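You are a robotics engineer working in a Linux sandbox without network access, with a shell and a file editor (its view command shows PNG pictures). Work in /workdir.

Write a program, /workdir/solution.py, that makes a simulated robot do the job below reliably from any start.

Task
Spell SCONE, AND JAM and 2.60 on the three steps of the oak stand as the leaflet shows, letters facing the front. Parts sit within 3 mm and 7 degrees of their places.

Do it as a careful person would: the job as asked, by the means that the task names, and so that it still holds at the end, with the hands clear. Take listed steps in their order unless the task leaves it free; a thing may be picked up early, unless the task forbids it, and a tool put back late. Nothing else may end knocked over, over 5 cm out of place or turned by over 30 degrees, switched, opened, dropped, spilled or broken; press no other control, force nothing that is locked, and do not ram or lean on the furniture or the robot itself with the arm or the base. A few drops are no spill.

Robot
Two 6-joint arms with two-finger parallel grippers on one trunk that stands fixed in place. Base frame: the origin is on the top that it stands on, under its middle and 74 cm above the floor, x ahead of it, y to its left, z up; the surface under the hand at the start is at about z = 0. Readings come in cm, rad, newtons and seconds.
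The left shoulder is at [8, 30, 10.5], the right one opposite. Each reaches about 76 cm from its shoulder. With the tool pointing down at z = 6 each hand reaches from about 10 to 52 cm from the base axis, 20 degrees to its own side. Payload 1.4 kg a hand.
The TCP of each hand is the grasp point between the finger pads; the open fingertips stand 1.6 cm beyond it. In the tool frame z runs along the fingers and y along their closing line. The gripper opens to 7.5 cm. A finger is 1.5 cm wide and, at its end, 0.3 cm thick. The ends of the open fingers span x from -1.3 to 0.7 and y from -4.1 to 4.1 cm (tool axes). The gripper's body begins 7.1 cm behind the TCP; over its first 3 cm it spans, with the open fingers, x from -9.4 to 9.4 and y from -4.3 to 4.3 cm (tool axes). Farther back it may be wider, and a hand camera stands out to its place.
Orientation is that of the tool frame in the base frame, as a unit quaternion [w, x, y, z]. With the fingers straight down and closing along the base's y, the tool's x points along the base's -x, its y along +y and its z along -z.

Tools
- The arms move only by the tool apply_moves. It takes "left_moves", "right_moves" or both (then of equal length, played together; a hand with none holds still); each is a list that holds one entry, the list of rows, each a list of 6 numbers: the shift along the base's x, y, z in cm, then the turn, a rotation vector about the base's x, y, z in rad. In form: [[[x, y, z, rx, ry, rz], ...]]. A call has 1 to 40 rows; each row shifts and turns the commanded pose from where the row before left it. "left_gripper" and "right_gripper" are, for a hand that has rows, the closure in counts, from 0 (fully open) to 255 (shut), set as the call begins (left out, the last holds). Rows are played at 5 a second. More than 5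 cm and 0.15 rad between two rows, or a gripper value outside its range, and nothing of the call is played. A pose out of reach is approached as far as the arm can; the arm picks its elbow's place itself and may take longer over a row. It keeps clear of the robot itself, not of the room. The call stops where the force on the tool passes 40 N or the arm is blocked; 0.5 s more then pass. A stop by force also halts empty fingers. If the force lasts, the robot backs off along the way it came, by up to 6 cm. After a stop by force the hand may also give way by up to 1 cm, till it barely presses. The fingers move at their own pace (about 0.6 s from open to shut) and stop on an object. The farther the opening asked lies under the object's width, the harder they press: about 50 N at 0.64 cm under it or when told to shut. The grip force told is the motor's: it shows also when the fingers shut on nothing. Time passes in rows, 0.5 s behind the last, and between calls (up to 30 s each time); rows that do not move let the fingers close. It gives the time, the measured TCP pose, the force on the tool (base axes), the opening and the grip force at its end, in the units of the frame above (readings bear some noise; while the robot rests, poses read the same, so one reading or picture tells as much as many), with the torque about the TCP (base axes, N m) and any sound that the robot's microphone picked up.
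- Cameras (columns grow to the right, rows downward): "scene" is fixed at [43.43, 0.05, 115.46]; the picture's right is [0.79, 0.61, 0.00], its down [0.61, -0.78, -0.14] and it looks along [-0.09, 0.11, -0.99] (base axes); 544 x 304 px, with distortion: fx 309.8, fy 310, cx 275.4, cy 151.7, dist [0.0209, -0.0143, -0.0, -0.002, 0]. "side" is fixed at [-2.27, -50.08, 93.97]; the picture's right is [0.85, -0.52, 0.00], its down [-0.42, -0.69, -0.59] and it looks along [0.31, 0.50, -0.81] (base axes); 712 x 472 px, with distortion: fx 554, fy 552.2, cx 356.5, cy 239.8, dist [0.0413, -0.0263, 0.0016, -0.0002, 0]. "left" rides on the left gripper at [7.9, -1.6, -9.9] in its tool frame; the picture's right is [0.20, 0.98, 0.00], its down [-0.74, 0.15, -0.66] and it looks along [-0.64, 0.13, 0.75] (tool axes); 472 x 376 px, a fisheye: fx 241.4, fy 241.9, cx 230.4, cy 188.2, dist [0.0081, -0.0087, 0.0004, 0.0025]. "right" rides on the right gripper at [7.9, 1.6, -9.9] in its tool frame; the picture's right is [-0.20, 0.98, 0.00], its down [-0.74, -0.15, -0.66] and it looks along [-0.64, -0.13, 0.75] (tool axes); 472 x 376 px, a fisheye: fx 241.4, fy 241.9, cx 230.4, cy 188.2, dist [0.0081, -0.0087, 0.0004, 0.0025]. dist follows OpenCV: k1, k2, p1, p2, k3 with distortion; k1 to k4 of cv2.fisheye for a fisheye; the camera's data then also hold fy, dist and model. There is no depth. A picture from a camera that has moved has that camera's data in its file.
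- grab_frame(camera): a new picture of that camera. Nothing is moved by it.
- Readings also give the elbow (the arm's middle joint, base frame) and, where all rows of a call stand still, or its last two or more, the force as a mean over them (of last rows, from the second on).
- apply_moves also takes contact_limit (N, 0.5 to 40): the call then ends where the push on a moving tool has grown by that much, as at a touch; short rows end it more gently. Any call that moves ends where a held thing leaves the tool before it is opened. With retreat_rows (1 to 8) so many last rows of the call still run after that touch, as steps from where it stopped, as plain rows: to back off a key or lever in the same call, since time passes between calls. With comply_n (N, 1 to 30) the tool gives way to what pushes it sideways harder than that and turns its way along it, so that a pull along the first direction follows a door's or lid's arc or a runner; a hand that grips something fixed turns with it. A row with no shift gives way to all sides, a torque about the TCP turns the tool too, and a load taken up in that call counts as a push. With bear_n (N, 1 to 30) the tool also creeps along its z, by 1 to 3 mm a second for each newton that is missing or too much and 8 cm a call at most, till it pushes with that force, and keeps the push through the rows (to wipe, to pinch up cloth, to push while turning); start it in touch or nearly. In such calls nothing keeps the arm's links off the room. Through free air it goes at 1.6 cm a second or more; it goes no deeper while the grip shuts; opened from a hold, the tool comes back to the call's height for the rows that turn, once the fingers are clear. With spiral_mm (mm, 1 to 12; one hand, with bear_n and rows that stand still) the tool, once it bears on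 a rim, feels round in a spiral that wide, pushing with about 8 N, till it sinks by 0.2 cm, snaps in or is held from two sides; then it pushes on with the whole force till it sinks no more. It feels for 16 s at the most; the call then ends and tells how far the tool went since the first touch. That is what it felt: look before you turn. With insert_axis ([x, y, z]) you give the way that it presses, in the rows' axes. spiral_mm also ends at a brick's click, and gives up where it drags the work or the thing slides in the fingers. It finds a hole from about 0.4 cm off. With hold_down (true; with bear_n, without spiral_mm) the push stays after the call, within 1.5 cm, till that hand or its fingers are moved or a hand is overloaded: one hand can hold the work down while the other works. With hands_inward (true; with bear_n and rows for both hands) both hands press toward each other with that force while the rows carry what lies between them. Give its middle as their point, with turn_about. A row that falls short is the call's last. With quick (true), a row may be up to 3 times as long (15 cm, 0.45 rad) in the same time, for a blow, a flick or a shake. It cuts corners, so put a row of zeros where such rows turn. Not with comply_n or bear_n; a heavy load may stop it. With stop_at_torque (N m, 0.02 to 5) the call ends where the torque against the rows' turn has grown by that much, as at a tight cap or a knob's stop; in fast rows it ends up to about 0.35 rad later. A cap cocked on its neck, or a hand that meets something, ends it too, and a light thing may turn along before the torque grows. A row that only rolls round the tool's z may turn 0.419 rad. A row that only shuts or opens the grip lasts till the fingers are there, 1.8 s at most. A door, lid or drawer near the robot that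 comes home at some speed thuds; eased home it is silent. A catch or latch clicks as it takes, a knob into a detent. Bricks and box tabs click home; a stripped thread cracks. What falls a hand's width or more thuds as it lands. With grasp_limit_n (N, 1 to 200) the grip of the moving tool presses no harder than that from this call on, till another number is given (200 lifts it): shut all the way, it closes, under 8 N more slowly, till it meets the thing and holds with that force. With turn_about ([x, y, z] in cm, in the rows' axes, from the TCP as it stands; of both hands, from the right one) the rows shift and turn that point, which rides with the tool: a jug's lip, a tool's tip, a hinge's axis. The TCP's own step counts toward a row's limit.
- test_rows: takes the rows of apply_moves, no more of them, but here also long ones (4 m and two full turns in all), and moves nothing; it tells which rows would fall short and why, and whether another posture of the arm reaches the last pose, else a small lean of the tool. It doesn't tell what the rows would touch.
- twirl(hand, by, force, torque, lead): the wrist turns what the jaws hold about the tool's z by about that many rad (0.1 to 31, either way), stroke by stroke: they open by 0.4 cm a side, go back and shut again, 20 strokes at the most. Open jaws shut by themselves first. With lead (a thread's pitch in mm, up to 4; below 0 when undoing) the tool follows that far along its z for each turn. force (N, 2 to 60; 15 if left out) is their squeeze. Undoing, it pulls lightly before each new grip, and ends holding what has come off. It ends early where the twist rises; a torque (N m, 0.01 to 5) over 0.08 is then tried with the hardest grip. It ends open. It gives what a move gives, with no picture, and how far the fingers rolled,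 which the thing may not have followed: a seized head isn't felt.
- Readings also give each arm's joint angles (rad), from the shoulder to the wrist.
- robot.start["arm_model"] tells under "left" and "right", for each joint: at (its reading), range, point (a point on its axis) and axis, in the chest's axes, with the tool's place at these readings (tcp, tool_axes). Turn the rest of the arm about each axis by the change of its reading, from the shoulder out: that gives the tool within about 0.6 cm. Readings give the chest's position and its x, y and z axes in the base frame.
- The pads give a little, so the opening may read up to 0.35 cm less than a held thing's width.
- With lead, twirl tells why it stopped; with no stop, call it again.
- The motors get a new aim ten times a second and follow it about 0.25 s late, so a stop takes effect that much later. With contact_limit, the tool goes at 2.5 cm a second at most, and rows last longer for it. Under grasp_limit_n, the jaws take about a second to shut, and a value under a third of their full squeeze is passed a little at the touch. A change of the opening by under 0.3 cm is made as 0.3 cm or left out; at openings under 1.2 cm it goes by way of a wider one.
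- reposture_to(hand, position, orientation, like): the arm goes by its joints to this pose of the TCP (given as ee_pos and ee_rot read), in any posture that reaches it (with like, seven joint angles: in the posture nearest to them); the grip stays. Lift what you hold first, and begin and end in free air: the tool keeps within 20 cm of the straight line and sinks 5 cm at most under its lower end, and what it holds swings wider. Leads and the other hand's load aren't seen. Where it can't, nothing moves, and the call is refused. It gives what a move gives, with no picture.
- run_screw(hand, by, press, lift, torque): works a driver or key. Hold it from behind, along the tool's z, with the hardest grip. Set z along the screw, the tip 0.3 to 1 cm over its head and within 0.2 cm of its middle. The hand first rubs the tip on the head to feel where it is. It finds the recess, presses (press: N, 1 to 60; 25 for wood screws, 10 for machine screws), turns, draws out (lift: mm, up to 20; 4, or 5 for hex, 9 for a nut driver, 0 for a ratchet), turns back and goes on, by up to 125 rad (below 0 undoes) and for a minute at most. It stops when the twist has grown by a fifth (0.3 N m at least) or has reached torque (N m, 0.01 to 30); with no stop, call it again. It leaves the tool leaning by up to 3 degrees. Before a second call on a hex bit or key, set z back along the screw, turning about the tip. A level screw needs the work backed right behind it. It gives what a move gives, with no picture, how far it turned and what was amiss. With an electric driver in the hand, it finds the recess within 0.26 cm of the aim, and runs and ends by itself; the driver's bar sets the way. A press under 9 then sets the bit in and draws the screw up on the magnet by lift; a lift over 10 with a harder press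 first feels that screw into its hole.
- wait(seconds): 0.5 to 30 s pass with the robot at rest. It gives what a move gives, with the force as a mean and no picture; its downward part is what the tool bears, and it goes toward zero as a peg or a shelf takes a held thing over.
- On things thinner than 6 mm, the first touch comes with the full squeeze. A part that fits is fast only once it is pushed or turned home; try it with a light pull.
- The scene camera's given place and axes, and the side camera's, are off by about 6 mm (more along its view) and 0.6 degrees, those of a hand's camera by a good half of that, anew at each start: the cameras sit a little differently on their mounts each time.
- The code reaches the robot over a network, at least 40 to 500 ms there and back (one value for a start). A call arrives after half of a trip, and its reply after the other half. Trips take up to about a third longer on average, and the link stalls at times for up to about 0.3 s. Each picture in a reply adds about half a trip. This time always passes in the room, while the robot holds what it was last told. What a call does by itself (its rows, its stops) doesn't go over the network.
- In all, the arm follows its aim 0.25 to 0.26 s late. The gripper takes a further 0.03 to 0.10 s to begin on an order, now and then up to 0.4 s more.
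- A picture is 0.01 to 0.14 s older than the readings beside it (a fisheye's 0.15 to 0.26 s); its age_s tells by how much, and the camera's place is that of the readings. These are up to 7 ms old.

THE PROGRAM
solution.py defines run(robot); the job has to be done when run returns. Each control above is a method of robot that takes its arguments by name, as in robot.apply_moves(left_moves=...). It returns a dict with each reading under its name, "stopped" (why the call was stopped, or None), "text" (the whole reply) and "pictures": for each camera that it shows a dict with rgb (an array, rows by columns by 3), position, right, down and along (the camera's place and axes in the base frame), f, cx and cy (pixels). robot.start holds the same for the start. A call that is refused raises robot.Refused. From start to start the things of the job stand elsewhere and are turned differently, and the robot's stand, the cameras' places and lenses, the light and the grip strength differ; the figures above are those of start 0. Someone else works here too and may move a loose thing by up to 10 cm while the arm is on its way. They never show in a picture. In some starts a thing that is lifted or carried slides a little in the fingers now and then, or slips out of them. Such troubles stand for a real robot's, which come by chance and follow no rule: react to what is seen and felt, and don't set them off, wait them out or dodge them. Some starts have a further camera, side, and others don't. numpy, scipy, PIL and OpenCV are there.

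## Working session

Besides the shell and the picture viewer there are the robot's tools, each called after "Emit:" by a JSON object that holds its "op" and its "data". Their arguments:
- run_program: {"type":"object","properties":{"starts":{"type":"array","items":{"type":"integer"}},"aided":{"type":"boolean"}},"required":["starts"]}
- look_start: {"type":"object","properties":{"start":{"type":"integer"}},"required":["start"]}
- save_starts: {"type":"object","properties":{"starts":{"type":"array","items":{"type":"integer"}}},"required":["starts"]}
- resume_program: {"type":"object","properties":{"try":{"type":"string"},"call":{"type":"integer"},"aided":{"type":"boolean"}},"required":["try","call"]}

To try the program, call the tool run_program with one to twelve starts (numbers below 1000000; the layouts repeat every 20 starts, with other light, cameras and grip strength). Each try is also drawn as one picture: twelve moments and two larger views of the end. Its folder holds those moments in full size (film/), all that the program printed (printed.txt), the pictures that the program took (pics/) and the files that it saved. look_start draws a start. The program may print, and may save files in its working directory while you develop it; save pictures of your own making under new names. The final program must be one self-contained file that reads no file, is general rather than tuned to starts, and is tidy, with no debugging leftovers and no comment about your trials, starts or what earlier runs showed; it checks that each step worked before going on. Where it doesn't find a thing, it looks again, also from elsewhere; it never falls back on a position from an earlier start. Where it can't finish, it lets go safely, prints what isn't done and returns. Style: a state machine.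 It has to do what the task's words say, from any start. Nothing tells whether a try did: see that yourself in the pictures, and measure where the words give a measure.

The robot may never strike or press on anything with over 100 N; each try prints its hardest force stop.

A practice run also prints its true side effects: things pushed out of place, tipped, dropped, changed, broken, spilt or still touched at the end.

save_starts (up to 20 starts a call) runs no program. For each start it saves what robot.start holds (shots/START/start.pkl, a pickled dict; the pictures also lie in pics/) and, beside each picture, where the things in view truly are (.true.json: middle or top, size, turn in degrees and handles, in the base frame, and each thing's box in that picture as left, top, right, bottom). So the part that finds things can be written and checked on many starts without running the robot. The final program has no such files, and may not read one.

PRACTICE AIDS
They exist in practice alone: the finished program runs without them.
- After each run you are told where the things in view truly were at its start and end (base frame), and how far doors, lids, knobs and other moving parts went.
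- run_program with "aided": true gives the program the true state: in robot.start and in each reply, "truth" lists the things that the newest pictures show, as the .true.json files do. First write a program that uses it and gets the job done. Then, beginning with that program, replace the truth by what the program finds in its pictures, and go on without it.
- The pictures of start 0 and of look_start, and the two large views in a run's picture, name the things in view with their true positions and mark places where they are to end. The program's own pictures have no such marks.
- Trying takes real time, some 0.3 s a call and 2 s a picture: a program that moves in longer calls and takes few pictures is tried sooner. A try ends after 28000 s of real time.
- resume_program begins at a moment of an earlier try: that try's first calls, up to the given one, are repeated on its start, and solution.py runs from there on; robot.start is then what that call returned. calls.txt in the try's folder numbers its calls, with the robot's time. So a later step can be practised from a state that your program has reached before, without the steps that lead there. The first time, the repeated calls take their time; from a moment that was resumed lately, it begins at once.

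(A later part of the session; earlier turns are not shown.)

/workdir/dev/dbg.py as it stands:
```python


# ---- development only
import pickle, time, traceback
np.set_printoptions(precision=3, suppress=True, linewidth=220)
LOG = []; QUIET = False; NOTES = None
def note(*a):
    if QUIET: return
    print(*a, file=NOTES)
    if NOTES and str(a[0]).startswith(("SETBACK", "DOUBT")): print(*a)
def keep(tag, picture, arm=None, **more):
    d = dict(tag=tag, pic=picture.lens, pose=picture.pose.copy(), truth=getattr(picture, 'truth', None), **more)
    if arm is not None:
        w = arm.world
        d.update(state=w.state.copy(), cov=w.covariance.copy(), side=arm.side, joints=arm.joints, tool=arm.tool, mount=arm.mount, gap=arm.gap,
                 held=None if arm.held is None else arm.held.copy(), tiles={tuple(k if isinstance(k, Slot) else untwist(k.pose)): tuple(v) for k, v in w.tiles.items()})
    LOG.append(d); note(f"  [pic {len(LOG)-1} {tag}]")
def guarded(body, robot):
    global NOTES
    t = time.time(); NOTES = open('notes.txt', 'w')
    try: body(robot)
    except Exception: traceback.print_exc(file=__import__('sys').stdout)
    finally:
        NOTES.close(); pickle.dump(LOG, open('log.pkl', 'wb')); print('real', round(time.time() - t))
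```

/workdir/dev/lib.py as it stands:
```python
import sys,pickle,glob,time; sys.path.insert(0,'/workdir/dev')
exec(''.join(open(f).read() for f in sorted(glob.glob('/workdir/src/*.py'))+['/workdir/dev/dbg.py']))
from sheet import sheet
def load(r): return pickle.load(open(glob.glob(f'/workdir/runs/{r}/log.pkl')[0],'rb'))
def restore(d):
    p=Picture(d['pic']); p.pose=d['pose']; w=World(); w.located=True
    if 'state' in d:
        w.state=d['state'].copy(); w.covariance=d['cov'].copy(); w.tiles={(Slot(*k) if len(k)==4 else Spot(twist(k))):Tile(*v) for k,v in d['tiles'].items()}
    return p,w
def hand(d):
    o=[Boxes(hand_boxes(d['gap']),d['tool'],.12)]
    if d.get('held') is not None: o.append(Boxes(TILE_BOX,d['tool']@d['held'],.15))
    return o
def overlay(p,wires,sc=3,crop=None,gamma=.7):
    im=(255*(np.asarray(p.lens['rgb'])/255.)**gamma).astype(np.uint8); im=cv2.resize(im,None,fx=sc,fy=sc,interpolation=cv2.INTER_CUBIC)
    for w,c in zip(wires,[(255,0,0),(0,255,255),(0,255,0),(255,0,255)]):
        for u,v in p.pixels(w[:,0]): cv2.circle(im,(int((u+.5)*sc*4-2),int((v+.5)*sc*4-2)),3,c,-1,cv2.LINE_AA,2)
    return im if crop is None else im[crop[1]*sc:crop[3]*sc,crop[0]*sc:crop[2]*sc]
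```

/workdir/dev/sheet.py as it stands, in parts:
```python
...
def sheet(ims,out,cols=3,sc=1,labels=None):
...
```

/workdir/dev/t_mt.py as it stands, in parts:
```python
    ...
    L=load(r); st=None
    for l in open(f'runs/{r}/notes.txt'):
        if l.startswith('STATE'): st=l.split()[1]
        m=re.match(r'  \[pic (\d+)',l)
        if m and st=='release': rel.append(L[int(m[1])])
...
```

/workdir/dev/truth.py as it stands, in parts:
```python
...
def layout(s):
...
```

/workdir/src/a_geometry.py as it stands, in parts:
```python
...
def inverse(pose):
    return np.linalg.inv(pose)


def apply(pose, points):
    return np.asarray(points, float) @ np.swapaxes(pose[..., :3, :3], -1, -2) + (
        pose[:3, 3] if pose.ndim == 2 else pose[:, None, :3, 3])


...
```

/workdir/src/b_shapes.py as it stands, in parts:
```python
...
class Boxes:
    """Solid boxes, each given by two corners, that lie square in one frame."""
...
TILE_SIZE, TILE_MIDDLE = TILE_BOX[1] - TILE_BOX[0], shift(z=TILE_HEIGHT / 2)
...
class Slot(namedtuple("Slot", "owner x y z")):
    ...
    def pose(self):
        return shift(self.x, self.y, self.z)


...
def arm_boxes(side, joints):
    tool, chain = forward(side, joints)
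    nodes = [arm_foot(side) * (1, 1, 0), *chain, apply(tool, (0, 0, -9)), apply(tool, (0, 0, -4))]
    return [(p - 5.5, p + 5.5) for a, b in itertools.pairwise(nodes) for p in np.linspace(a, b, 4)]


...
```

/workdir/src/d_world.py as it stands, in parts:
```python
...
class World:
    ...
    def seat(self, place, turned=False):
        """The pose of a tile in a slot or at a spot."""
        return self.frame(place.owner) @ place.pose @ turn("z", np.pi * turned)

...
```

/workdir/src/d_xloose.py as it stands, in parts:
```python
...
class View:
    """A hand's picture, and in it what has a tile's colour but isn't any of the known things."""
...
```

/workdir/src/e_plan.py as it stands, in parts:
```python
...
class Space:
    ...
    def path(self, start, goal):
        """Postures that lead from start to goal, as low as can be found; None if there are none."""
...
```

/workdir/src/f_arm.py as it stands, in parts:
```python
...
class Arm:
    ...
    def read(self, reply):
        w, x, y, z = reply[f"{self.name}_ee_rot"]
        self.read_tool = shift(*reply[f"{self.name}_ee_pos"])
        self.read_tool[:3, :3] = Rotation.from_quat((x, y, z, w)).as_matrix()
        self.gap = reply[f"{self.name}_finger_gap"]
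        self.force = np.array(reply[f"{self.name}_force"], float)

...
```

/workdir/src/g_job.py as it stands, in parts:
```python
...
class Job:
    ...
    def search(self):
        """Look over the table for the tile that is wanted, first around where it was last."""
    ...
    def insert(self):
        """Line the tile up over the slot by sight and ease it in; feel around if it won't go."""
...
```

```bash
cd /workdir; grep -nE "=====|LOST|setback|FOUND|find |SET |DOUBT" runs/014_start61/notes.txt | cut -c1-200 | head -70
```

```text
34:===== S cost 2.18 side -1 width 0.8 tilt 30 ('board', array([35.2,  8.5,  1. ]), array([0., 0., 1.]), False) ('stand', array([-7.6,  4.7,  8.8]), array([0., 0., 1.]), False)
53:LOST (test) S [ 38.466 -16.372  19.939]
54:setback: test drop
81:   find 23.662770585054208 17.533406272287134 None [ 44.086 -19.513   3.171] [ 0.009 -0.769 -0.639]
83:FOUND S None [20.053  6.538  3.171] [-0.009 -0.769  0.639]
85:===== S cost 19.51 side -1 width 3.2 tilt 10 ('board', array([18.836,  4.762,  1.381]), array([-0.009, -0.769,  0.639]), False) ('board', array([ 12.2, -20. ,   0.4]), array([ 0., -1.,  0.]), False
114:   SET [ 0.01   0.035 -0.005  0.415 -0.103 -0.001] [ 0.4 -2.5  6.9]
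141:   find 15.60120237752541 1.9617466768696752 None [ 17.215 -14.709   1.522] [-0.795 -0.606  0.   ]
159:   find 13.859989809146317 4.16932942072573 None [ 21.002 -28.257   1.67 ] [-0.898 -0.439 -0.015]
172:FOUND None None [ 28.505 -16.597   1.67 ] [-0.898 -0.439 -0.015]
174:===== S cost 11.49 side -1 width 5.6 tilt 26 ('board', array([ 31.281, -16.961,   1.713]), array([-0.898, -0.439, -0.015]), False) ('board', array([-12.575, -21.4  ,   1.6  ]), array([-1.,  0.,  0
182:setback: the tile isn't where it was
209:   find 16.134914774132074 0.6690221010406667 None [ 28.79  -27.395   4.468] [-0.699  0.693  0.179]
226:   find 13.295523415652564 -0.12598703232119282 None [ 29.178 -22.524   3.601] [ 0.    -0.005  1.   ]
242:   find 17.9507448074073 -2.974896734273905 None [ 28.335 -34.319   5.003] [ 0.01  -0.001  1.   ]
260:   find 33.84062368058102 23.680163533737378 None [ 17.692 -14.392   0.4  ] [0. 1. 0.]
262:FOUND S None [ 14.609 -19.791   0.4  ] [ 0. -1.  0.]
264:===== S cost 13.41 side -1 width 5.6 tilt 50 ('board', array([ 11.809, -19.843,   0.4  ]), array([ 0., -1.,  0.]), False) ('board', array([48.9  , -3.575,  1.6  ]), array([1., 0., 0.]), False)
294:   SET [-0.002  0.021  0.004  0.268 -0.029  0.121] [ 0.  -0.2  3.3]
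322:   find 13.42013156064173 3.858845059894472 None [ 31.919 -46.802   1.748] [-0.972  0.234 -0.019]
337:   find 13.097131832349486 0.6484921560278738 None [ 29.242 -35.045   3.6  ] [0. 0. 1.]
354:   find 9.618907119828119 -0.032978190535133255 None [ 29.611 -28.599   3.646] [ 0.052 -0.448  0.892]
371:   find 0.0 0.0 None [ 46.728 -33.806   0.3  ] [0. 1. 0.]
394:   find 0.0 0.0 None [ 34.572 -11.016   0.3  ] [0. 1. 0.]
414:   find 27.30077318220547 -0.2044924341601626 None [ 31.804 -47.224   1.742] [ 0.97  -0.24   0.026]
432:   find 0.0 0.0 None [28.848 10.319  0.3  ] [0. 1. 0.]
449:   find 25.494287542020512 -0.6781625613091256 None [45.387 29.265  6.4  ] [0. 0. 1.]
474:   find 8.674102408638966 -2.2641231476677435 None [ 47.63  -21.679   2.707] [ 0.933 -0.359  0.025]
492:   find 2.978235163091899 0.35108754306110823 None [43.587 -4.774  3.8  ] [0. 0. 1.]
512:   find 17.537580048304527 0.6663049977909435 None [ 31.95  -46.854   1.748] [ 0.973 -0.228 -0.033]
528:   find 11.388891102556508 -0.36163957295933313 None [ 37.515 -25.552   4.97 ] [0. 0. 1.]
544:   find 12.13183914518321 -0.050920158327446285 None [ 38.359 -26.349   3.77 ] [-1.  0.  0.]
562:   find 9.027154003505213 1.3442069288692722 None [ 47.112 -21.054   4.195] [ 0.931  0.049 -0.361]
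586:   find 13.393584295322757 -0.15404197633835343 None [37.08  23.212  4.844] [0.018 0.086 0.996]
601:   find 14.645949453697204 0.5525592021776518 None [36.151 28.964  5.151] [0.097 0.08  0.992]
623:   find 11.2447448792749 -2.1484149256158744 None [28.528 29.934  4.074] [-0.939 -0.295 -0.179]
646:   find 0.0 0.0 None [33.29  11.395  0.299] [ 0. -1.  0.]
664:   find 16.76476381874291 -7.41439769457604 None [21.221 11.027  1.649] [0.947 0.323 0.003]
682:   find 3.29044282954393 -2.914707619216838 None [20.104 12.108  2.8  ] [0. 0. 1.]
699:   find 0.5044054865299845 -0.5044054865798316 None [ 5.449 43.236  2.8  ] [0. 0. 1.]
718:   find 10.622253177560161 -1.1234531188670895 None [37.876 33.787  3.837] [ 0.997  0.082 -0.014]
741:   find 1.064799227480231 -0.28058966984835143 None [43.502 11.174  3.994] [ 0.125 -0.006  0.992]
757:   find 19.09558904192852 0.4333716790297418 None [45.703 29.469  3.601] [0.    0.007 1.   ]
762:setback: a tile S can't be found
765:===== C cost 0.76 side 1 width 0.8 tilt 20 ('board', array([-22.8,   8.5,   1. ]), array([0., 0., 1.]), False) ('stand', array([-3.8,  4.7,  8.8]), array([0., 0., 1.]), False)
803:===== O cost 0.83 side -1 width 0.8 tilt 20 ('board', array([22.8,  8.5,  1. ]), array([0., 0., 1.]), False) ('stand', array([0. , 4.7, 8.8]), array([0., 0., 1.]), False)
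850:===== N cost 1.00 side 1 width 0.8 tilt 25 ('board', array([-29. ,  -8.5,   1. ]), array([0., 0., 1.]), False) ('stand', array([3.8, 4.7, 8.8]), array([0., 0., 1.]), False)
871:LOST (test) N [36.107 -0.237 20.627]
872:setback: test drop
900:   find 30.5328040796096 18.751543095378153 None [33.101  0.133  7.8  ] [0. 1. 0.]
902:FOUND None None [ 0.165 -4.221  7.8  ] [0. 1. 0.]
904:===== N cost 20.74 side -1 width 3.2 tilt 20 ('board', array([ 0.779, -1.49 ,  7.8  ]), array([0., 1., 0.]), False) ('board', array([44.7, -6. ,  0.4]), array([0., 1., 0.]), False)
936:   SET [-0.003  0.067  0.012  1.362 -0.152 -0.292] [-1.3 -1.6 13. ]
959:   find 30.810865440451646 24.0266867786425 None [ 30.947 -46.658   0.4  ] [0. 1. 0.]
961:FOUND None None [46.933 -6.769  0.4  ] [0. 1. 0.]
963:===== N cost 13.51 side -1 width 5.6 tilt 50 ('board', array([49.347, -5.352,  0.4  ]), array([0., 1., 0.]), False) ('board', array([ 13.6  , -17.575,   1.6  ]), array([1., 0., 0.]), False)
995:   SET [ 0.006  0.02  -0.007  0.271 -0.001  0.03 ] [-0.4 -0.6  3.9]
1022:   find 20.573792665203317 10.767273848047383 None [ 17.567 -15.131   1.716] [ 0.983 -0.183 -0.012]
1036:FOUND S None [ 15.3   -19.9     1.716] [-0.983 -0.183  0.012]
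1056:   find 12.990994074149919 0.47541601034266845 None [ 29.235 -28.845   3.598] [-0.    -0.016  1.   ]
1071:   find 25.934367345111525 9.2050868825007 None [ -0.212 -17.899   1.733] [-0.965  0.262 -0.008]
1083:FOUND None None [ 17.921 -37.706   1.733] [-0.965  0.262 -0.008]
1085:===== N cost 11.61 side -1 width 5.6 tilt 5 ('board', array([ 15.148, -37.32 ,   1.755]), array([-0.965,  0.262, -0.008]), False) ('board', array([-12.2, -20. ,   1.6]), array([-1.,  0.,  0.]), F
1092:setback: the tile isn't where it was
1119:   find 24.055971580311194 1.3512263055433666 None [ 17.356 -15.067   0.928] [-0.181 -0.981 -0.074]
1137:   find 21.450849895675745 -0.1829366886301238 None [ 17.899 -15.793   1.667] [ 0.938  0.347 -0.012]
1155:   find 8.455769675468915 -7.8210870751816355 None [14.701 -4.37   2.8  ] [0. 0. 1.]
1173:   find 0.0 0.0 None [ 36.016 -11.217   0.3  ] [0. 1. 0.]
1193:   find 18.707542689393527 16.124429066112132 None [ 27.206 -37.244   2.25 ] [0.469 0.882 0.05 ]
1195:FOUND N None [ 37.51  -10.448   2.25 ] [ 0.469 -0.882 -0.05 ]
```

```bash
cd /workdir; export OMP_NUM_THREADS=1 OPENBLAS_NUM_THREADS=1; cat dev/sheet.py; cat > dev/split.py <<'E'
import pickle,sys,os
for r in sys.argv[1:]:
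    L=pickle.load(open(f'runs/{r}/log.pkl','rb')); os.makedirs(f'runs/{r}/log',exist_ok=True)
    for i,d in enumerate(L): pickle.dump(d,open(f'runs/{r}/log/{i}.pkl','wb'))
    print(r,len(L), L[5]['truth'] is not None); del L; os.remove(f'runs/{r}/log.pkl')
E
python3 dev/split.py 014_start61 014_start66
cat >> dev/lib.py <<'E'
def one(r,i): return pickle.load(open(f'/workdir/runs/{r}/log/{i}.pkl','rb'))
def view_of(d):
    p,w=restore(d); return View(p,w,hand(d)+[Boxes(arm_boxes(-d['side'],d['other']))] if 'other' in d else hand(d))
E
cat > dev/v_like.py <<'E'
import sys; sys.path.insert(0,'dev')
from lib import *
r=sys.argv[1]; ims=[];lab=[]
for i in eval(sys.argv[2]):
    d=one(r,i); v=view_of(d); ims+= [np.asarray(d['pic']['rgb']), np.repeat(((v.likeness+1)*127)[...,None],3,2).astype(np.uint8)]; lab+=[str(i)]*2
sheet(ims,'v/a.png',4,1,lab)
E
python3 dev/v_like.py 014_start61 "[15,16,17,23,25,36]"
```

```text
import sys,pickle,cv2,numpy as np
def sheet(ims,out,cols=3,sc=1,labels=None):
    ims=[cv2.resize(i,None,fx=sc,fy=sc,interpolation=cv2.INTER_CUBIC) if sc!=1 else i.copy() for i in ims]
    h=max(i.shape[0] for i in ims); w=max(i.shape[1] for i in ims)
    S=np.zeros((h*((len(ims)+cols-1)//cols),w*cols,3),np.uint8)
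    for k,i in enumerate(ims):
        i=np.ascontiguousarray(i)
        if labels: cv2.putText(i,str(labels[k]),(4,16),0,.55,(255,255,0),1 if len(str(labels[k]))>6 else 2)
        S[k//cols*h:k//cols*h+i.shape[0],k%cols*w:k%cols*w+i.shape[1]]=i
    cv2.imwrite(out,S[...,::-1])
if __name__=='__main__':
    L=pickle.load(open(sys.argv[1]+'/log.pkl','rb')); idx=eval(sys.argv[2])
    sheet([L[i]['pic']['rgb'] for i in idx],'v/a.png',int(sys.argv[3]),float(sys.argv[4]),[f"{i} {L[i]['tag']}" for i in idx])
014_start61 1061 True
014_start66 1639 True
```

View /workdir/v/a.png

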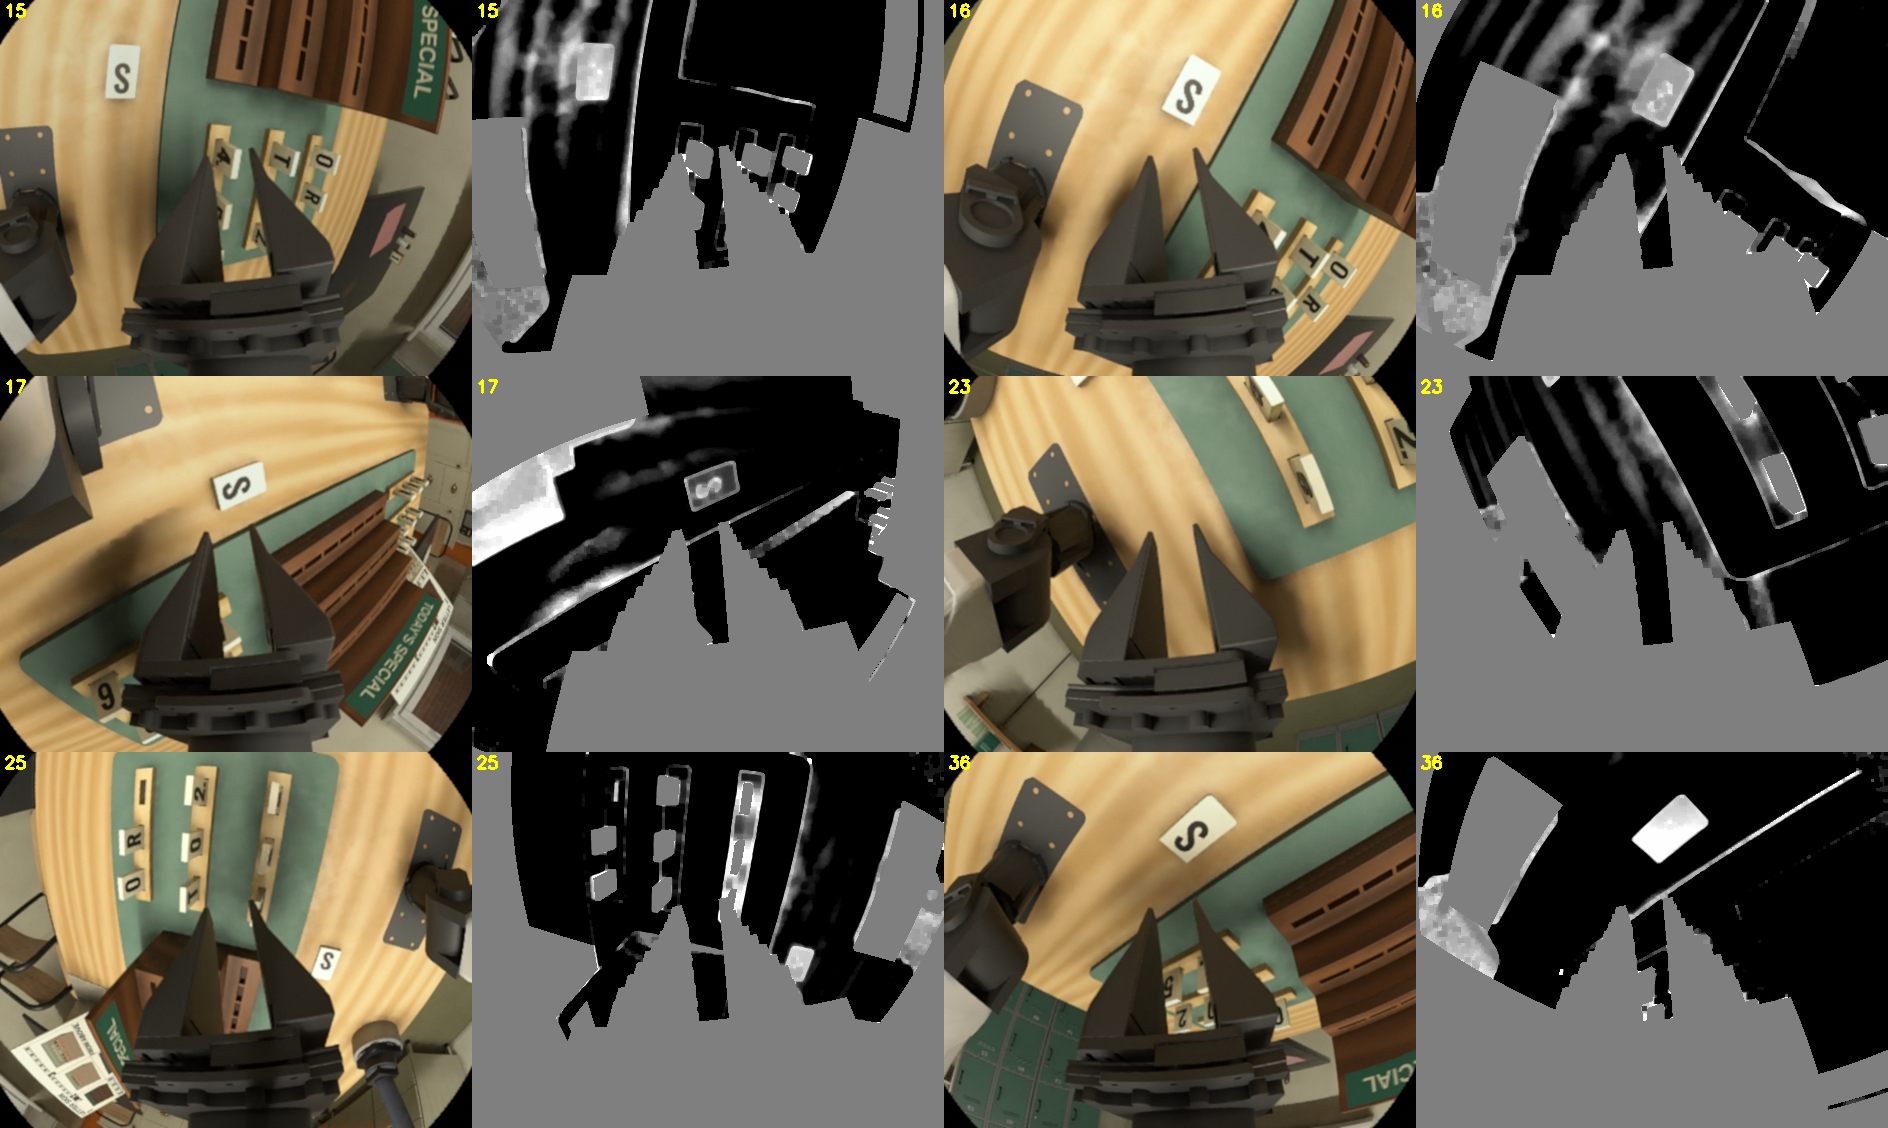

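```bash
cd /workdir; export OMP_NUM_THREADS=1 OPENBLAS_NUM_THREADS=1; python3 - <<'E'
import sys; sys.path.insert(0,'dev')
from lib import *
d=one('014_start61',16)
t=d['truth']; print(type(t)); 
for x in (t if isinstance(t,list) else t.items()): print(str(x)[:400])
E
cat dev/t_loose.py; cat dev/truth.py
```

```text
<class 'list'>
{'name': 'oak letter stand', 'centre': [34.0, 0.0, 10.8], 'size': [29.0, 16.6, 19.6], 'yaw': -90.0, 'tilt': 0, 'foot_top_z': [1.0, 20.6]}
{'name': 'letter a tile', 'centre': [45.0, 35.2, 3.8], 'size': [3.2, 0.9, 5.6], 'yaw': -90.0, 'tilt': 0, 'foot_top_z': [1.0, 6.6]}
{'name': 'letter a tile', 'centre': [45.0, 29.0, 3.8], 'size': [3.2, 0.9, 5.6], 'yaw': -90.0, 'tilt': 0, 'foot_top_z': [1.0, 6.6]}
{'name': 'letter c tile', 'centre': [45.0, 22.8, 3.8], 'size': [3.2, 0.9, 5.6], 'yaw': -90.0, 'tilt': 0, 'foot_top_z': [1.0, 6.6]}
{'name': 'letter d tile', 'centre': [36.5, 35.2, 3.8], 'size': [3.2, 0.9, 5.6], 'yaw': -90.0, 'tilt': 0, 'foot_top_z': [1.0, 6.6]}
{'name': 'letter e tile', 'centre': [36.5, 29.0, 3.8], 'size': [3.2, 0.9, 5.6], 'yaw': -90.0, 'tilt': 0, 'foot_top_z': [1.0, 6.6]}
{'name': 'letter j tile', 'centre': [36.5, 22.8, 3.8], 'size': [3.2, 0.9, 5.6], 'yaw': -90.0, 'tilt': 0, 'foot_top_z': [1.0, 6.6]}
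{'name': 'letter m tile', 'centre': [28.0, 35.2, 3.8], 'size': [3.2, 0.9, 5.6], 'yaw': -90.0, 'tilt': 0, 'foot_top_z': [1.0, 6.6]}
{'name': 'letter n tile', 'centre': [28.0, 29.0, 3.8], 'size': [3.2, 0.9, 5.6], 'yaw': -90.0, 'tilt': 0, 'foot_top_z': [1.0, 6.6]}
{'name': 'letter n tile', 'centre': [28.0, 22.8, 3.8], 'size': [3.2, 0.9, 5.6], 'yaw': -90.0, 'tilt': 0, 'foot_top_z': [1.0, 6.6]}
{'name': 'letter o tile', 'centre': [45.2, -22.8, 3.8], 'size': [3.2, 0.9, 5.6], 'yaw': -90.0, 'tilt': 8, 'foot_top_z': [1.0, 6.7]}
{'name': 'letter s tile', 'centre': [16.7, -14.6, 0.4], 'size': [3.2, 0.9, 5.6], 'yaw': -179.0, 'tilt': 90, 'foot_top_z': [0.0, 0.9]}
{'name': 'figure nought tile', 'centre': [36.5, -29.0, 3.8], 'size': [3.2, 0.9, 5.6], 'yaw': -90.0, 'tilt': 0, 'foot_top_z': [1.0, 6.6]}
{'name': 'figure two tile', 'centre': [36.5, -35.2, 3.8], 'size': [3.2, 0.9, 5.6], 'yaw': -90.0, 'tilt': 0, 'foot_top_z': [1.0, 6.6]}
{'name': 'figure six tile', 'centre': [28.0, -35.2, 3.8], 'size': [3.2, 0.9, 5.6], 'yaw': -90.0, 'tilt': 0, 'foot_top_z': [1.0, 6.6]}
{'name': 'figure four tile', 'centre': [28.0, -22.8, 3.8], 'size': [3.2, 0.9, 5.6], 'yaw': -90.0, 'tilt': 0, 'foot_top_z': [1.0, 6.6]}
import sys; sys.path.insert(0,'dev')
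from lib import *
import lib; lib.QUIET=True
BAD=[(40,7),(40,11),(41,6),(46,4),(46,6),(52,6)]
def cases():
  for r in (40,41,46,52):
    L=[d for d in load('013_start%d'%r) if d['tag']=='drop']
    for c in sorted({d['case'] for d in L}): yield r,c,[d for d in L if d['case']==c]
from truth import layout
def views_of(ds,r):
    out=[]; S,B=layout(r)
    for d in ds:
        if not any(d['ok']): continue
        p,w=restore(d); X=B@inverse(w.frame('board')); p.pose=X@p.pose; d=dict(d,tool=X@d['tool']); w.put('board',B,1,1); out.append(View(p,w,hand(d)+[Boxes(arm_boxes(-d['side'],d['other']))]))
    return out,w
if __name__=='__main__':
  res={}
  for k,(r,c,ds) in enumerate(cases()):
    if k%2!=int(sys.argv[1]): continue
    t=time.time(); vs,w=views_of(ds,r); t1=time.time(); tr=ds[-1]['true']
    if tr is None: print(r,c,'no truth'); continue
    if (r,c) in BAD: continue
    cen=np.array(tr['centre']); seeds=[b for v in vs for b in v.blobs()]
    if not seeds: print(r,c,'no seeds'); continue
    seed=min(seeds,key=lambda b:np.linalg.norm(b-cen))
    A=[fit_loose_tile(vs[-3:],seed,w.solids(),f) for f in (1,0)]; pose,m=A[int(A[0][1]<.96*A[1][1])]; cov=np.array([v.cover(pose[None],FINE_SKIN) for v in vs])[...,0]
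    res[r,c]=(pose,m)
    print(r,c,ds[0]['name'][:9],'seed %.1f'%np.linalg.norm(seed-cen),'err',(pose[:3,3]-cen).round(2),'tilt %.0f/%.0f'%(np.degrees(np.arccos(abs(pose[2,2]))),min(tr['tilt'],180-tr['tilt'])),'yz %.2f'%abs(pose[2,1]),'m %.1f %.1f %.2f'%(A[0][1],A[1][1],A[0][1]/A[1][1]),'area',cov[:,0].round(),'sh',(cov[:,1]/(cov[:,0]+.1)).round(1),'%.0f+%.0fs'%(t1-t,time.time()-t1),flush=True)
  pickle.dump(res,open(f'/tmp/loose{sys.argv[1]}.pkl','wb'))
import json,glob,numpy as np
from base import *
def layout(s):
    th={}
    for f in glob.glob(f'shots/{s}/pics/*.true.json'):
        for t in json.load(open(f))['things']: th[(t['name'],tuple(t['centre']))]=t
    st=[t for t in th.values() if 'stand' in t['name']][0]
    g=lambda n:np.array([t['centre'] for t in th.values() if t['name']==n][0])
    c,j,m,six,two=g('letter c tile'),g('letter j tile'),g('letter m tile'),g('figure six tile'),g('figure two tile')
    d=six-m; yaw=np.arctan2(d[1],d[0]); R=rz(yaw); o=(m+six)/2+R@[0,8.5,0]; o[2]=0
    return pose(rz(np.radians(st['yaw'])),[*st['centre'][:2],1]),pose(R,o)
```

```bash
cd /workdir; export OMP_NUM_THREADS=1 OPENBLAS_NUM_THREADS=1; cat > dev/a_gather.py <<'E'
import sys,re; sys.path.insert(0,'dev')
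from lib import *
from truth import layout
r=sys.argv[1]; S,B=layout(int(r.split('start')[1])%20)
lines=open(f'runs/{r}/notes.txt').read().split('\n')
for k,l in enumerate(lines):
    if l=='STATE gather':
        head=next(x for x in lines[k::-1] if x.startswith('====='))
        e=next(j for j in range(k+1,len(lines)) if lines[j].startswith('STATE')); seg=lines[k:e]
        pics=[int(re.search(r'pic (\d+)',x)[1]) for x in seg if '[pic' in x]
        out=[x for x in seg if x.startswith('setback')]
        if not pics: print(k,head[6:45],out); continue
        d=one(r,pics[0]); p,w=restore(d)
        spots=[s for s in w.tiles if isinstance(s,Spot)]
        s=min(spots,key=lambda s:np.linalg.norm((w.seat(s)@TILE_MIDDLE)[:2,3]-d['tool'][:2,3])); m=s.pose@TILE_MIDDLE
        T=[t for i in range(max(pics[0]-6,0),pics[0]+1) for t in one(r,i)['truth'] if 'tile' in t['name']][::-1]
        t=min(T,key=lambda t:np.linalg.norm(apply(inverse(B),t['centre'])-m[:3,3])); c=apply(inverse(B),t['centre'])
        gaps=[re.search(r'gap=(\S+)',x)[1] for x in seg if 'gripper\': 255' in x]
        tl=[x.split()[1:4] for x in seg if x.startswith('   tile')]
        print(pics[0],head[6:45].replace('cost ','').replace('width ','w').replace('side ','s').split('(')[0],m[:3,3].round(1),m[2,:3].round(1),'|',t['name'][7:10],(c-m[:3,3]).round(1),t['tilt'],'|',gaps,' '.join(tl[0]) if tl else '',out[0][9:30] if out else 'OK')
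E
python3 dev/a_gather.py 014_start61 | sed 's/  */ /g'
```

```text
10 S 19.51 s-1 w3.2 tilt 10 [20.1 6.5 3.2] [-0. -0.8 0.6] | s t [-0.1 -0. -0.1] 50 | ['3.12'] n=155 near=81 far=92 OK
24 S 11.49 s-1 w5.6 tilt 26 [ 28.5 -16.6 1.7] [-0.9 -0.4 -0. ] | fiv [0.5 8.1 2.1] 0 | [] n=129 near=8 far=22 the tile isn't where 
38 S 13.41 s-1 w5.6 tilt 50 [ 14.6 -19.8 0.4] [ 0. -1. 0.] | s t [-0. -0. -0.] 90 | ['5.49'] n=124 near=45 far=56 OK
145 N 20.74 s-1 w3.2 tilt 20 [ 0.2 -4.2 7.8] [0. 1. 0.] | n t [-0.3 0. -0. ] 90 | ['3.09'] n=154 near=102 far=110 OK
154 N 13.51 s-1 w5.6 tilt 50 [46.9 -6.8 0.4] [-0. 1. 0.] | s t [-0. -0.1 -0. ] 90 | ['5.51'] n=129 near=47 far=63 OK
174 N 11.61 s-1 w5.6 tilt 5 [ 17.9 -37.7 1.7] [-1. 0.3 -0. ] | s t [-2.6 18. -0.1] 90 | [] n=103 near=0 far=6 the tile isn't where 
192 N 20.70 s-1 w5.6 tilt 48 [ 37.5 -10.4 2.3] [ 0.5 -0.9 -0. ] | n t [ 0.1 0. -0.1] 90 | ['0.0'] n=124 near=45 far=62 the fingers missed th
198 N 20.60 s-1 w5.6 tilt 43 [ 37.6 -10.4 2.3] [ 0.6 -0.8 -0. ] | n t [-0. 0. -0.1] 90 | ['0.0'] n=143 near=78 far=82 the fingers missed th
206 E 11.71 s-1 w5.6 tilt 30 [ 37.4 -11.4 2.6] [-0.9 -0.3 -0. ] | n t [ 0.2 1. -0.4] 90 | ['0.0'] n=133 near=43 far=71 the fingers missed th
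304 A 11.13 s1 w5.6 tilt 40 [-20.7 -4.8 2.1] [ 0.3 -0.9 0. ] | a t [ 0. 0. -0.1] 90 | ['5.56'] n=74 near=18 far=49 OK
313 A 12.71 s1 w5.6 tilt 50 [-16.5 -17.1 0.4] [ 0. -1. 0.] | a t [-0. -0.4 -0. ] 90 | ['0.0'] n=130 near=53 far=66 the fingers missed th
319 A 14.81 s1 w5.6 tilt 10 [-16.5 -17.2 0.4] [-0. -1. 0.] | a t [-0. -0.3 -0. ] 90 | ['5.54'] n=134 near=54 far=64 OK
329 A 13.10 s1 w5.6 tilt 50 [-47.2 -6.1 0.4] [-0. -1. 0.] | a t [ 0. -0. -0.] 90 | ['5.46'] n=129 near=51 far=57 OK
344 A 12.72 s1 w5.6 tilt 6 [-40.4 -10.1 2.6] [0.7 0.7 0.1] | a t [-0. 0.3 -0.7] 107 | ['0.0'] n=143 near=38 far=79 the fingers missed th
350 N 7.31 s1 w5.6 tilt 54 [-41.2 -10. 1.7] [0. 1. 0.2] | a t [-0.1 -0. -0.1] 104 | ['0.0'] n=126 near=42 far=82 the fingers missed th
356 N 12.41 s1 w5.6 tilt 53 [-41.3 -10. 1.6] [-0. -1. 0.2] | a t [-0. -0. -0.] 104 | ['0.0'] n=126 near=48 far=85 the fingers missed th
362 N 12.42 s1 w5.6 tilt 48 [-41.2 -10. 1.7] [ 0. 1. -0.2] | a t [-0.1 -0. -0.1] 104 | ['0.0'] n=129 near=71 far=91 the fingers missed th
368 N 12.45 s1 w5.6 tilt 49 [-41.2 -10. 1.6] [ 0. 1. -0.2] | a t [-0.1 -0. -0. ] 104 | ['0.0'] n=125 near=66 far=74 the fingers missed th
374 N 12.92 s1 w5.6 tilt 53 [-41.2 -10. 1.7] [-0. 1. -0.2] | a t [-0.1 -0. -0.1] 104 | ['0.0'] n=127 near=53 far=86 the fingers missed th
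380 D 16.79 s1 w3.2 tilt 3 [-41.2 -9.9 1.7] [-0.1 -1. -0.2] | a t [-0.1 -0.1 -0.1] 104 | ['3.09'] n=130 near=62 far=89 OK
390 D 12.71 s1 w5.6 tilt 50 [-47.6 -5.9 0.4] [-0. 1. -0.] | a t [ 0.2 -0.1 0. ] 90 | ['5.51'] n=129 near=44 far=52 OK
403 J 19.82 s1 w3.2 tilt 10 [-42.1 -11.2 1.4] [0. 1. 0.] | a t [-0.4 -0. -0.1] 107 | ['3.12'] n=131 near=42 far=57 OK
412 J 19.82 s-1 w3.2 tilt 10 [-15.1 -18.3 0.4] [ 0. -1. 0.] | a t [-0. -0.3 -0. ] 90 | ['3.12'] n=109 near=30 far=67 OK
421 J 12.73 s-1 w5.6 tilt 50 [-14.8 -19.1 0.4] [0. 1. 0.] | a t [ 0.1 -0. -0. ] 90 | ['5.49'] n=129 near=89 far=89 OK
503 M 6.52 s1 w0.8 tilt 16 [-32.5 -6.3 2.7] [-1. 0.3 -0. ] | m t [ 0. 0.2 -0.1] 90 | ['0.81'] n=129 near=81 far=89 OK
512 M 6.17 s1 w0.8 tilt 40 [-15.1 -19.9 1.7] [ 1. -0.1 0. ] | m t [ 0. 0.2 -0.1] 90 | ['0.0'] n=127 near=39 far=43 the fingers missed th
520 M 6.43 s1 w0.8 tilt 41 [-15.1 -19.6 1.7] [ 1. 0.1 -0. ] | m t [ 0. -0.1 -0.1] 90 | ['0.0'] n=129 near=85 far=102 the fingers missed th
543 M 6.44 s1 w0.8 tilt 40 [-15.2 -19.6 1.7] [1. 0.1 0. ] | m t [ 0.1 -0.1 -0.1] 90 | ['0.0'] n=113 near=47 far=66 the fingers missed th
602 6 19.30 s-1 w5.6 tilt 6 [ 34.7 -17.2 1.1] [ 0.2 -1. -0.1] | six [-0.1 0. -0.2] 99 | ['5.51'] n=108 near=53 far=72 OK
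612 6 6.50 s1 w5.6 tilt 20 [-16.5 -20.3 1.4] [-0.6 0.8 0. ] | m t [ 0.2 -0.2 0.2] 90 | [] n=120 near=8 far=27 the tile isn't where 
617 6 12.76 s1 w5.6 tilt 50 [-17.4 -20.9 0.4] [ 0. 1. -0.] | six [0.5 1.5 0.5] 95 | ['0.0'] n=133 near=23 far=37 the fingers missed th
623 6 19.99 s1 w3.2 tilt 0 [-16.6 -21.1 0.4] [-0. 1. 0.] | m t [-0.2 -1.5 -0. ] 90 | [] n=149 near=9 far=38 the tile isn't where 
629 0 10.98 s1 w5.6 tilt 26 [-17.5 -20.8 1.3] [0.6 0.8 0. ] | six [ 0.6 1.4 -0.4] 95 | [] n=143 near=8 far=44 the tile isn't where 
634 0 13.12 s1 w5.6 tilt 50 [-17.3 -21.1 0.4] [0. 1. 0.] | m t [ 0.5 -1.5 -0. ] 90 | [] n=131 near=17 far=35 the tile isn't where 
639 0 19.84 s1 w5.6 tilt 10 [-16.9 -20.3 0.4] [0. 1. 0.] | six [-0. 0.9 0.5] 95 | [] n=134 near=14 far=21 the tile isn't where 
644 0 12.93 s1 w5.6 tilt 50 [-16.8 -22.4 0.4] [ 0. -1. 0.] | m t [-0. -0.2 -0. ] 90 | ['0.0'] n=125 near=59 far=65 the fingers missed th
652 0 7.25 s1 w0.8 tilt 50 [-18.6 -24.7 2.8] [0. 0. 1.] | m t [ 1.8 2.1 -2.4] 90 | ['0.0'] n=126 near=10 far=70 the fingers missed th
658 S 7.94 s-1 w0.8 tilt 50 [ 15.3 -19.9 1.7] [-1. -0.2 0. ] | s t [-0. 0.2 -0.1] 90 | ['0.0'] n=88 near=60 far=67 the fingers missed th
730 N 12.27 s-1 w5.6 tilt 5 [ 37.6 -10.5 2.3] [ 0.6 -0.8 0. ] | n t [-0. -0.8 -0.3] 90 | ['5.51'] n=143 near=51 far=90 OK
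739 N 13.63 s-1 w5.6 tilt 50 [ 16.3 -19.8 0.4] [ 0. -1. 0.] | n t [ 0.5 -0. -0. ] 90 | ['5.49'] n=129 near=94 far=100 OK
748 N 18.44 s1 w5.6 tilt 50 [ 11.5 -20.8 0.4] [ 0. -1. 0.] | s t [-0.1 0.1 -0. ] 90 | ['5.49'] n=119 near=80 far=80 OK
819 A 5.86 s-1 w5.6 tilt 7 [47.6 -6. 1.7] [1. 0.1 0. ] | a t [-0.2 0. -0.1] 90 | ['5.51'] n=131 near=80 far=81 OK
849 A 0.85 s-1 w0.8 tilt 40 [47.7 -5.8 1.6] [ 1. -0. -0.] | a t [ 0. -0.1 0. ] 90 | ['0.78'] n=81 near=46 far=64 OK
855 N 14.40 s1 w5.6 tilt 4 [-17. -22.6 1.2] [ 0.1 -1. 0.1] | m t [ 0.2 0. -0.8] 90 | ['0.0'] n=143 near=51 far=60 the fingers missed th
861 N 15.25 s1 w3.2 tilt 26 [-20.4 -22.7 0.8] [-0.1 -1. 0.1] | m t [ 0.1 0.2 -0.4] 90 | ['0.0'] n=130 near=36 far=35 the fingers missed th
867 N 15.47 s1 w3.2 tilt 14 [-20.4 -22.9 0.9] [-0.2 -1. 0.1] | m t [ 0.1 0.4 -0.5] 90 | ['0.0'] n=134 near=48 far=60 the fingers missed th
873 N 14.85 s1 w3.2 tilt 8 [-20.4 -22.7 0.9] [0.1 1. 0.1] | m t [ 0.1 0.2 -0.5] 90 | ['0.0'] n=133 near=41 far=61 the fingers missed th
879 N 14.98 s1 w3.2 tilt 7 [-20.5 -22.7 0.9] [-0.1 1. -0.1] | m t [ 0.2 0.2 -0.5] 90 | ['0.0'] n=149 near=43 far=63 the fingers missed th
885 D 19.24 s1 w3.2 tilt 9 [-20.4 -22.6 0.9] [-0.1 1. -0.1] | m t [ 0.1 0.1 -0.5] 90 | ['0.0'] n=133 near=27 far=33 the fingers missed th
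891 D 13.40 s1 w5.6 tilt 50 [-20.8 -22.8 0.4] [ 0. -1. 0.] | m t [ 0.5 0.3 -0. ] 90 | ['0.0'] n=133 near=14 far=68 the fingers missed th
897 D 19.15 s1 w3.2 tilt 6 [-20.5 -22.7 0.9] [0.1 1. 0.1] | m t [ 0.2 0.2 -0.5] 90 | ['0.0'] n=154 near=38 far=82 the fingers missed th
903 D 19.14 s1 w3.2 tilt 9 [-20.3 -22.8 0.9] [-0.1 1. -0.1] | m t [ 0. 0.3 -0.5] 90 | [] n=133 near=9 far=15 the tile isn't where 
908 D 19.68 s-1 w3.2 tilt 25 [-20.3 -22.6 0.9] [-0.1 1. -0.1] | m t [ 0. 0.1 -0.5] 90 | ['3.07'] n=134 near=61 far=71 OK
917 J 16.12 s-1 w3.2 tilt 21 [ 13.2 -17.9 1. ] [-0. -1. 0.2] | n t [0.6 0.3 0. ] 91 | [] n=154 near=10 far=37 the tile isn't where 
922 J 19.21 s-1 w3.2 tilt 9 [ 12.7 -17.9 1. ] [-0.1 1. 0.1] | n t [1.1 0.3 0. ] 91 | [] n=154 near=15 far=40 the tile isn't where 
927 J 13.78 s-1 w5.6 tilt 50 [ 12.4 -17.1 0.4] [ 0. -1. 0.] | n t [ 1.4 -0.5 0.6] 91 | [] n=124 near=8 far=21 the tile isn't where 
932 J 16.11 s1 w3.2 tilt 12 [ 13.7 -17.7 1. ] [-0.1 -1. -0.1] | n t [ 0.1 0.1 -0. ] 91 | [] n=135 near=20 far=38 the tile isn't where 
946 M 5.76 s-1 w5.6 tilt 9 [ 13.3 -20.2 1.7] [ 1. 0.2 -0. ] | n t [ 0.5 2.6 -0.7] 91 | [] n=131 near=15 far=17 the tile isn't where 
952 M 6.90 s-1 w5.6 tilt 18 [ 13.4 -18.9 1.4] [ 0.4 -0.9 -0.1] | n t [ 0.4 1.3 -0.4] 91 | ['0.75'] n=162 near=28 far=34 the fingers missed th
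958 6 6.79 s-1 w5.6 tilt 36 [ 14.8 -17.1 1.5] [ 0.1 -1. -0.1] | m t [ 0. 0.1 -0.5] 78 | ['5.43'] n=164 near=78 far=84 OK
982 6 19.81 s1 w5.6 tilt 10 [ 13.6 -20.7 0.4] [-0. 1. 0.] | m t [ 1.9 1.1 -0. ] 90 | [] n=134 near=8 far=23 the tile isn't where 
987 6 14.25 s1 w5.6 tilt 50 [-17.2 -20.3 0.4] [-0. -1. 0.] | six [-1.1 1.9 0. ] 90 | ['0.0'] n=133 near=57 far=70 the fingers missed th
996 6 12.22 s1 w5.6 tilt 49 [-18.3 -17.6 1.3] [ 0. 1. -0.1] | six [ 0. -0.8 -0.9] 90 | [] n=126 near=20 far=32 the tile isn't where 
1001 6 19.61 s1 w3.2 tilt 15 [-18.4 -18.2 1.2] [-0. 1. -0.3] | six [ 0.1 -0.2 -0.8] 90 | ['3.07'] n=147 near=23 far=54 OK
1010 0 16.48 s1 w3.2 tilt 10 [-17.2 -20.3 0.4] [-0. -1. 0.] | n t [-5.6 11.5 3.4] 8 | [] n=151 near=0 far=10 the tile isn't where 
1024 0 15.46 s1 w3.2 tilt 3 [ 15.3 -19.9 1. ] [ 0. -1. 0.2] | m t [ 0.2 0.3 -0.6] 90 | ['0.0'] n=152 near=33 far=90 the fingers missed th
1047 0 8.03 s-1 w5.6 tilt 34 [ 16.2 -19.3 1. ] [0.1 1. 0.1] | m t [ 0. -0.1 -0.6] 90 | ['0.0'] n=164 near=85 far=101 the fingers missed th
1053 0 6.99 s-1 w5.6 tilt 33 [ 16. -18.5 1.1] [-0.1 1. -0.1] | m t [-0.1 -0.2 -0.7] 90 | ['0.0'] n=164 near=75 far=91 the fingers missed th
```

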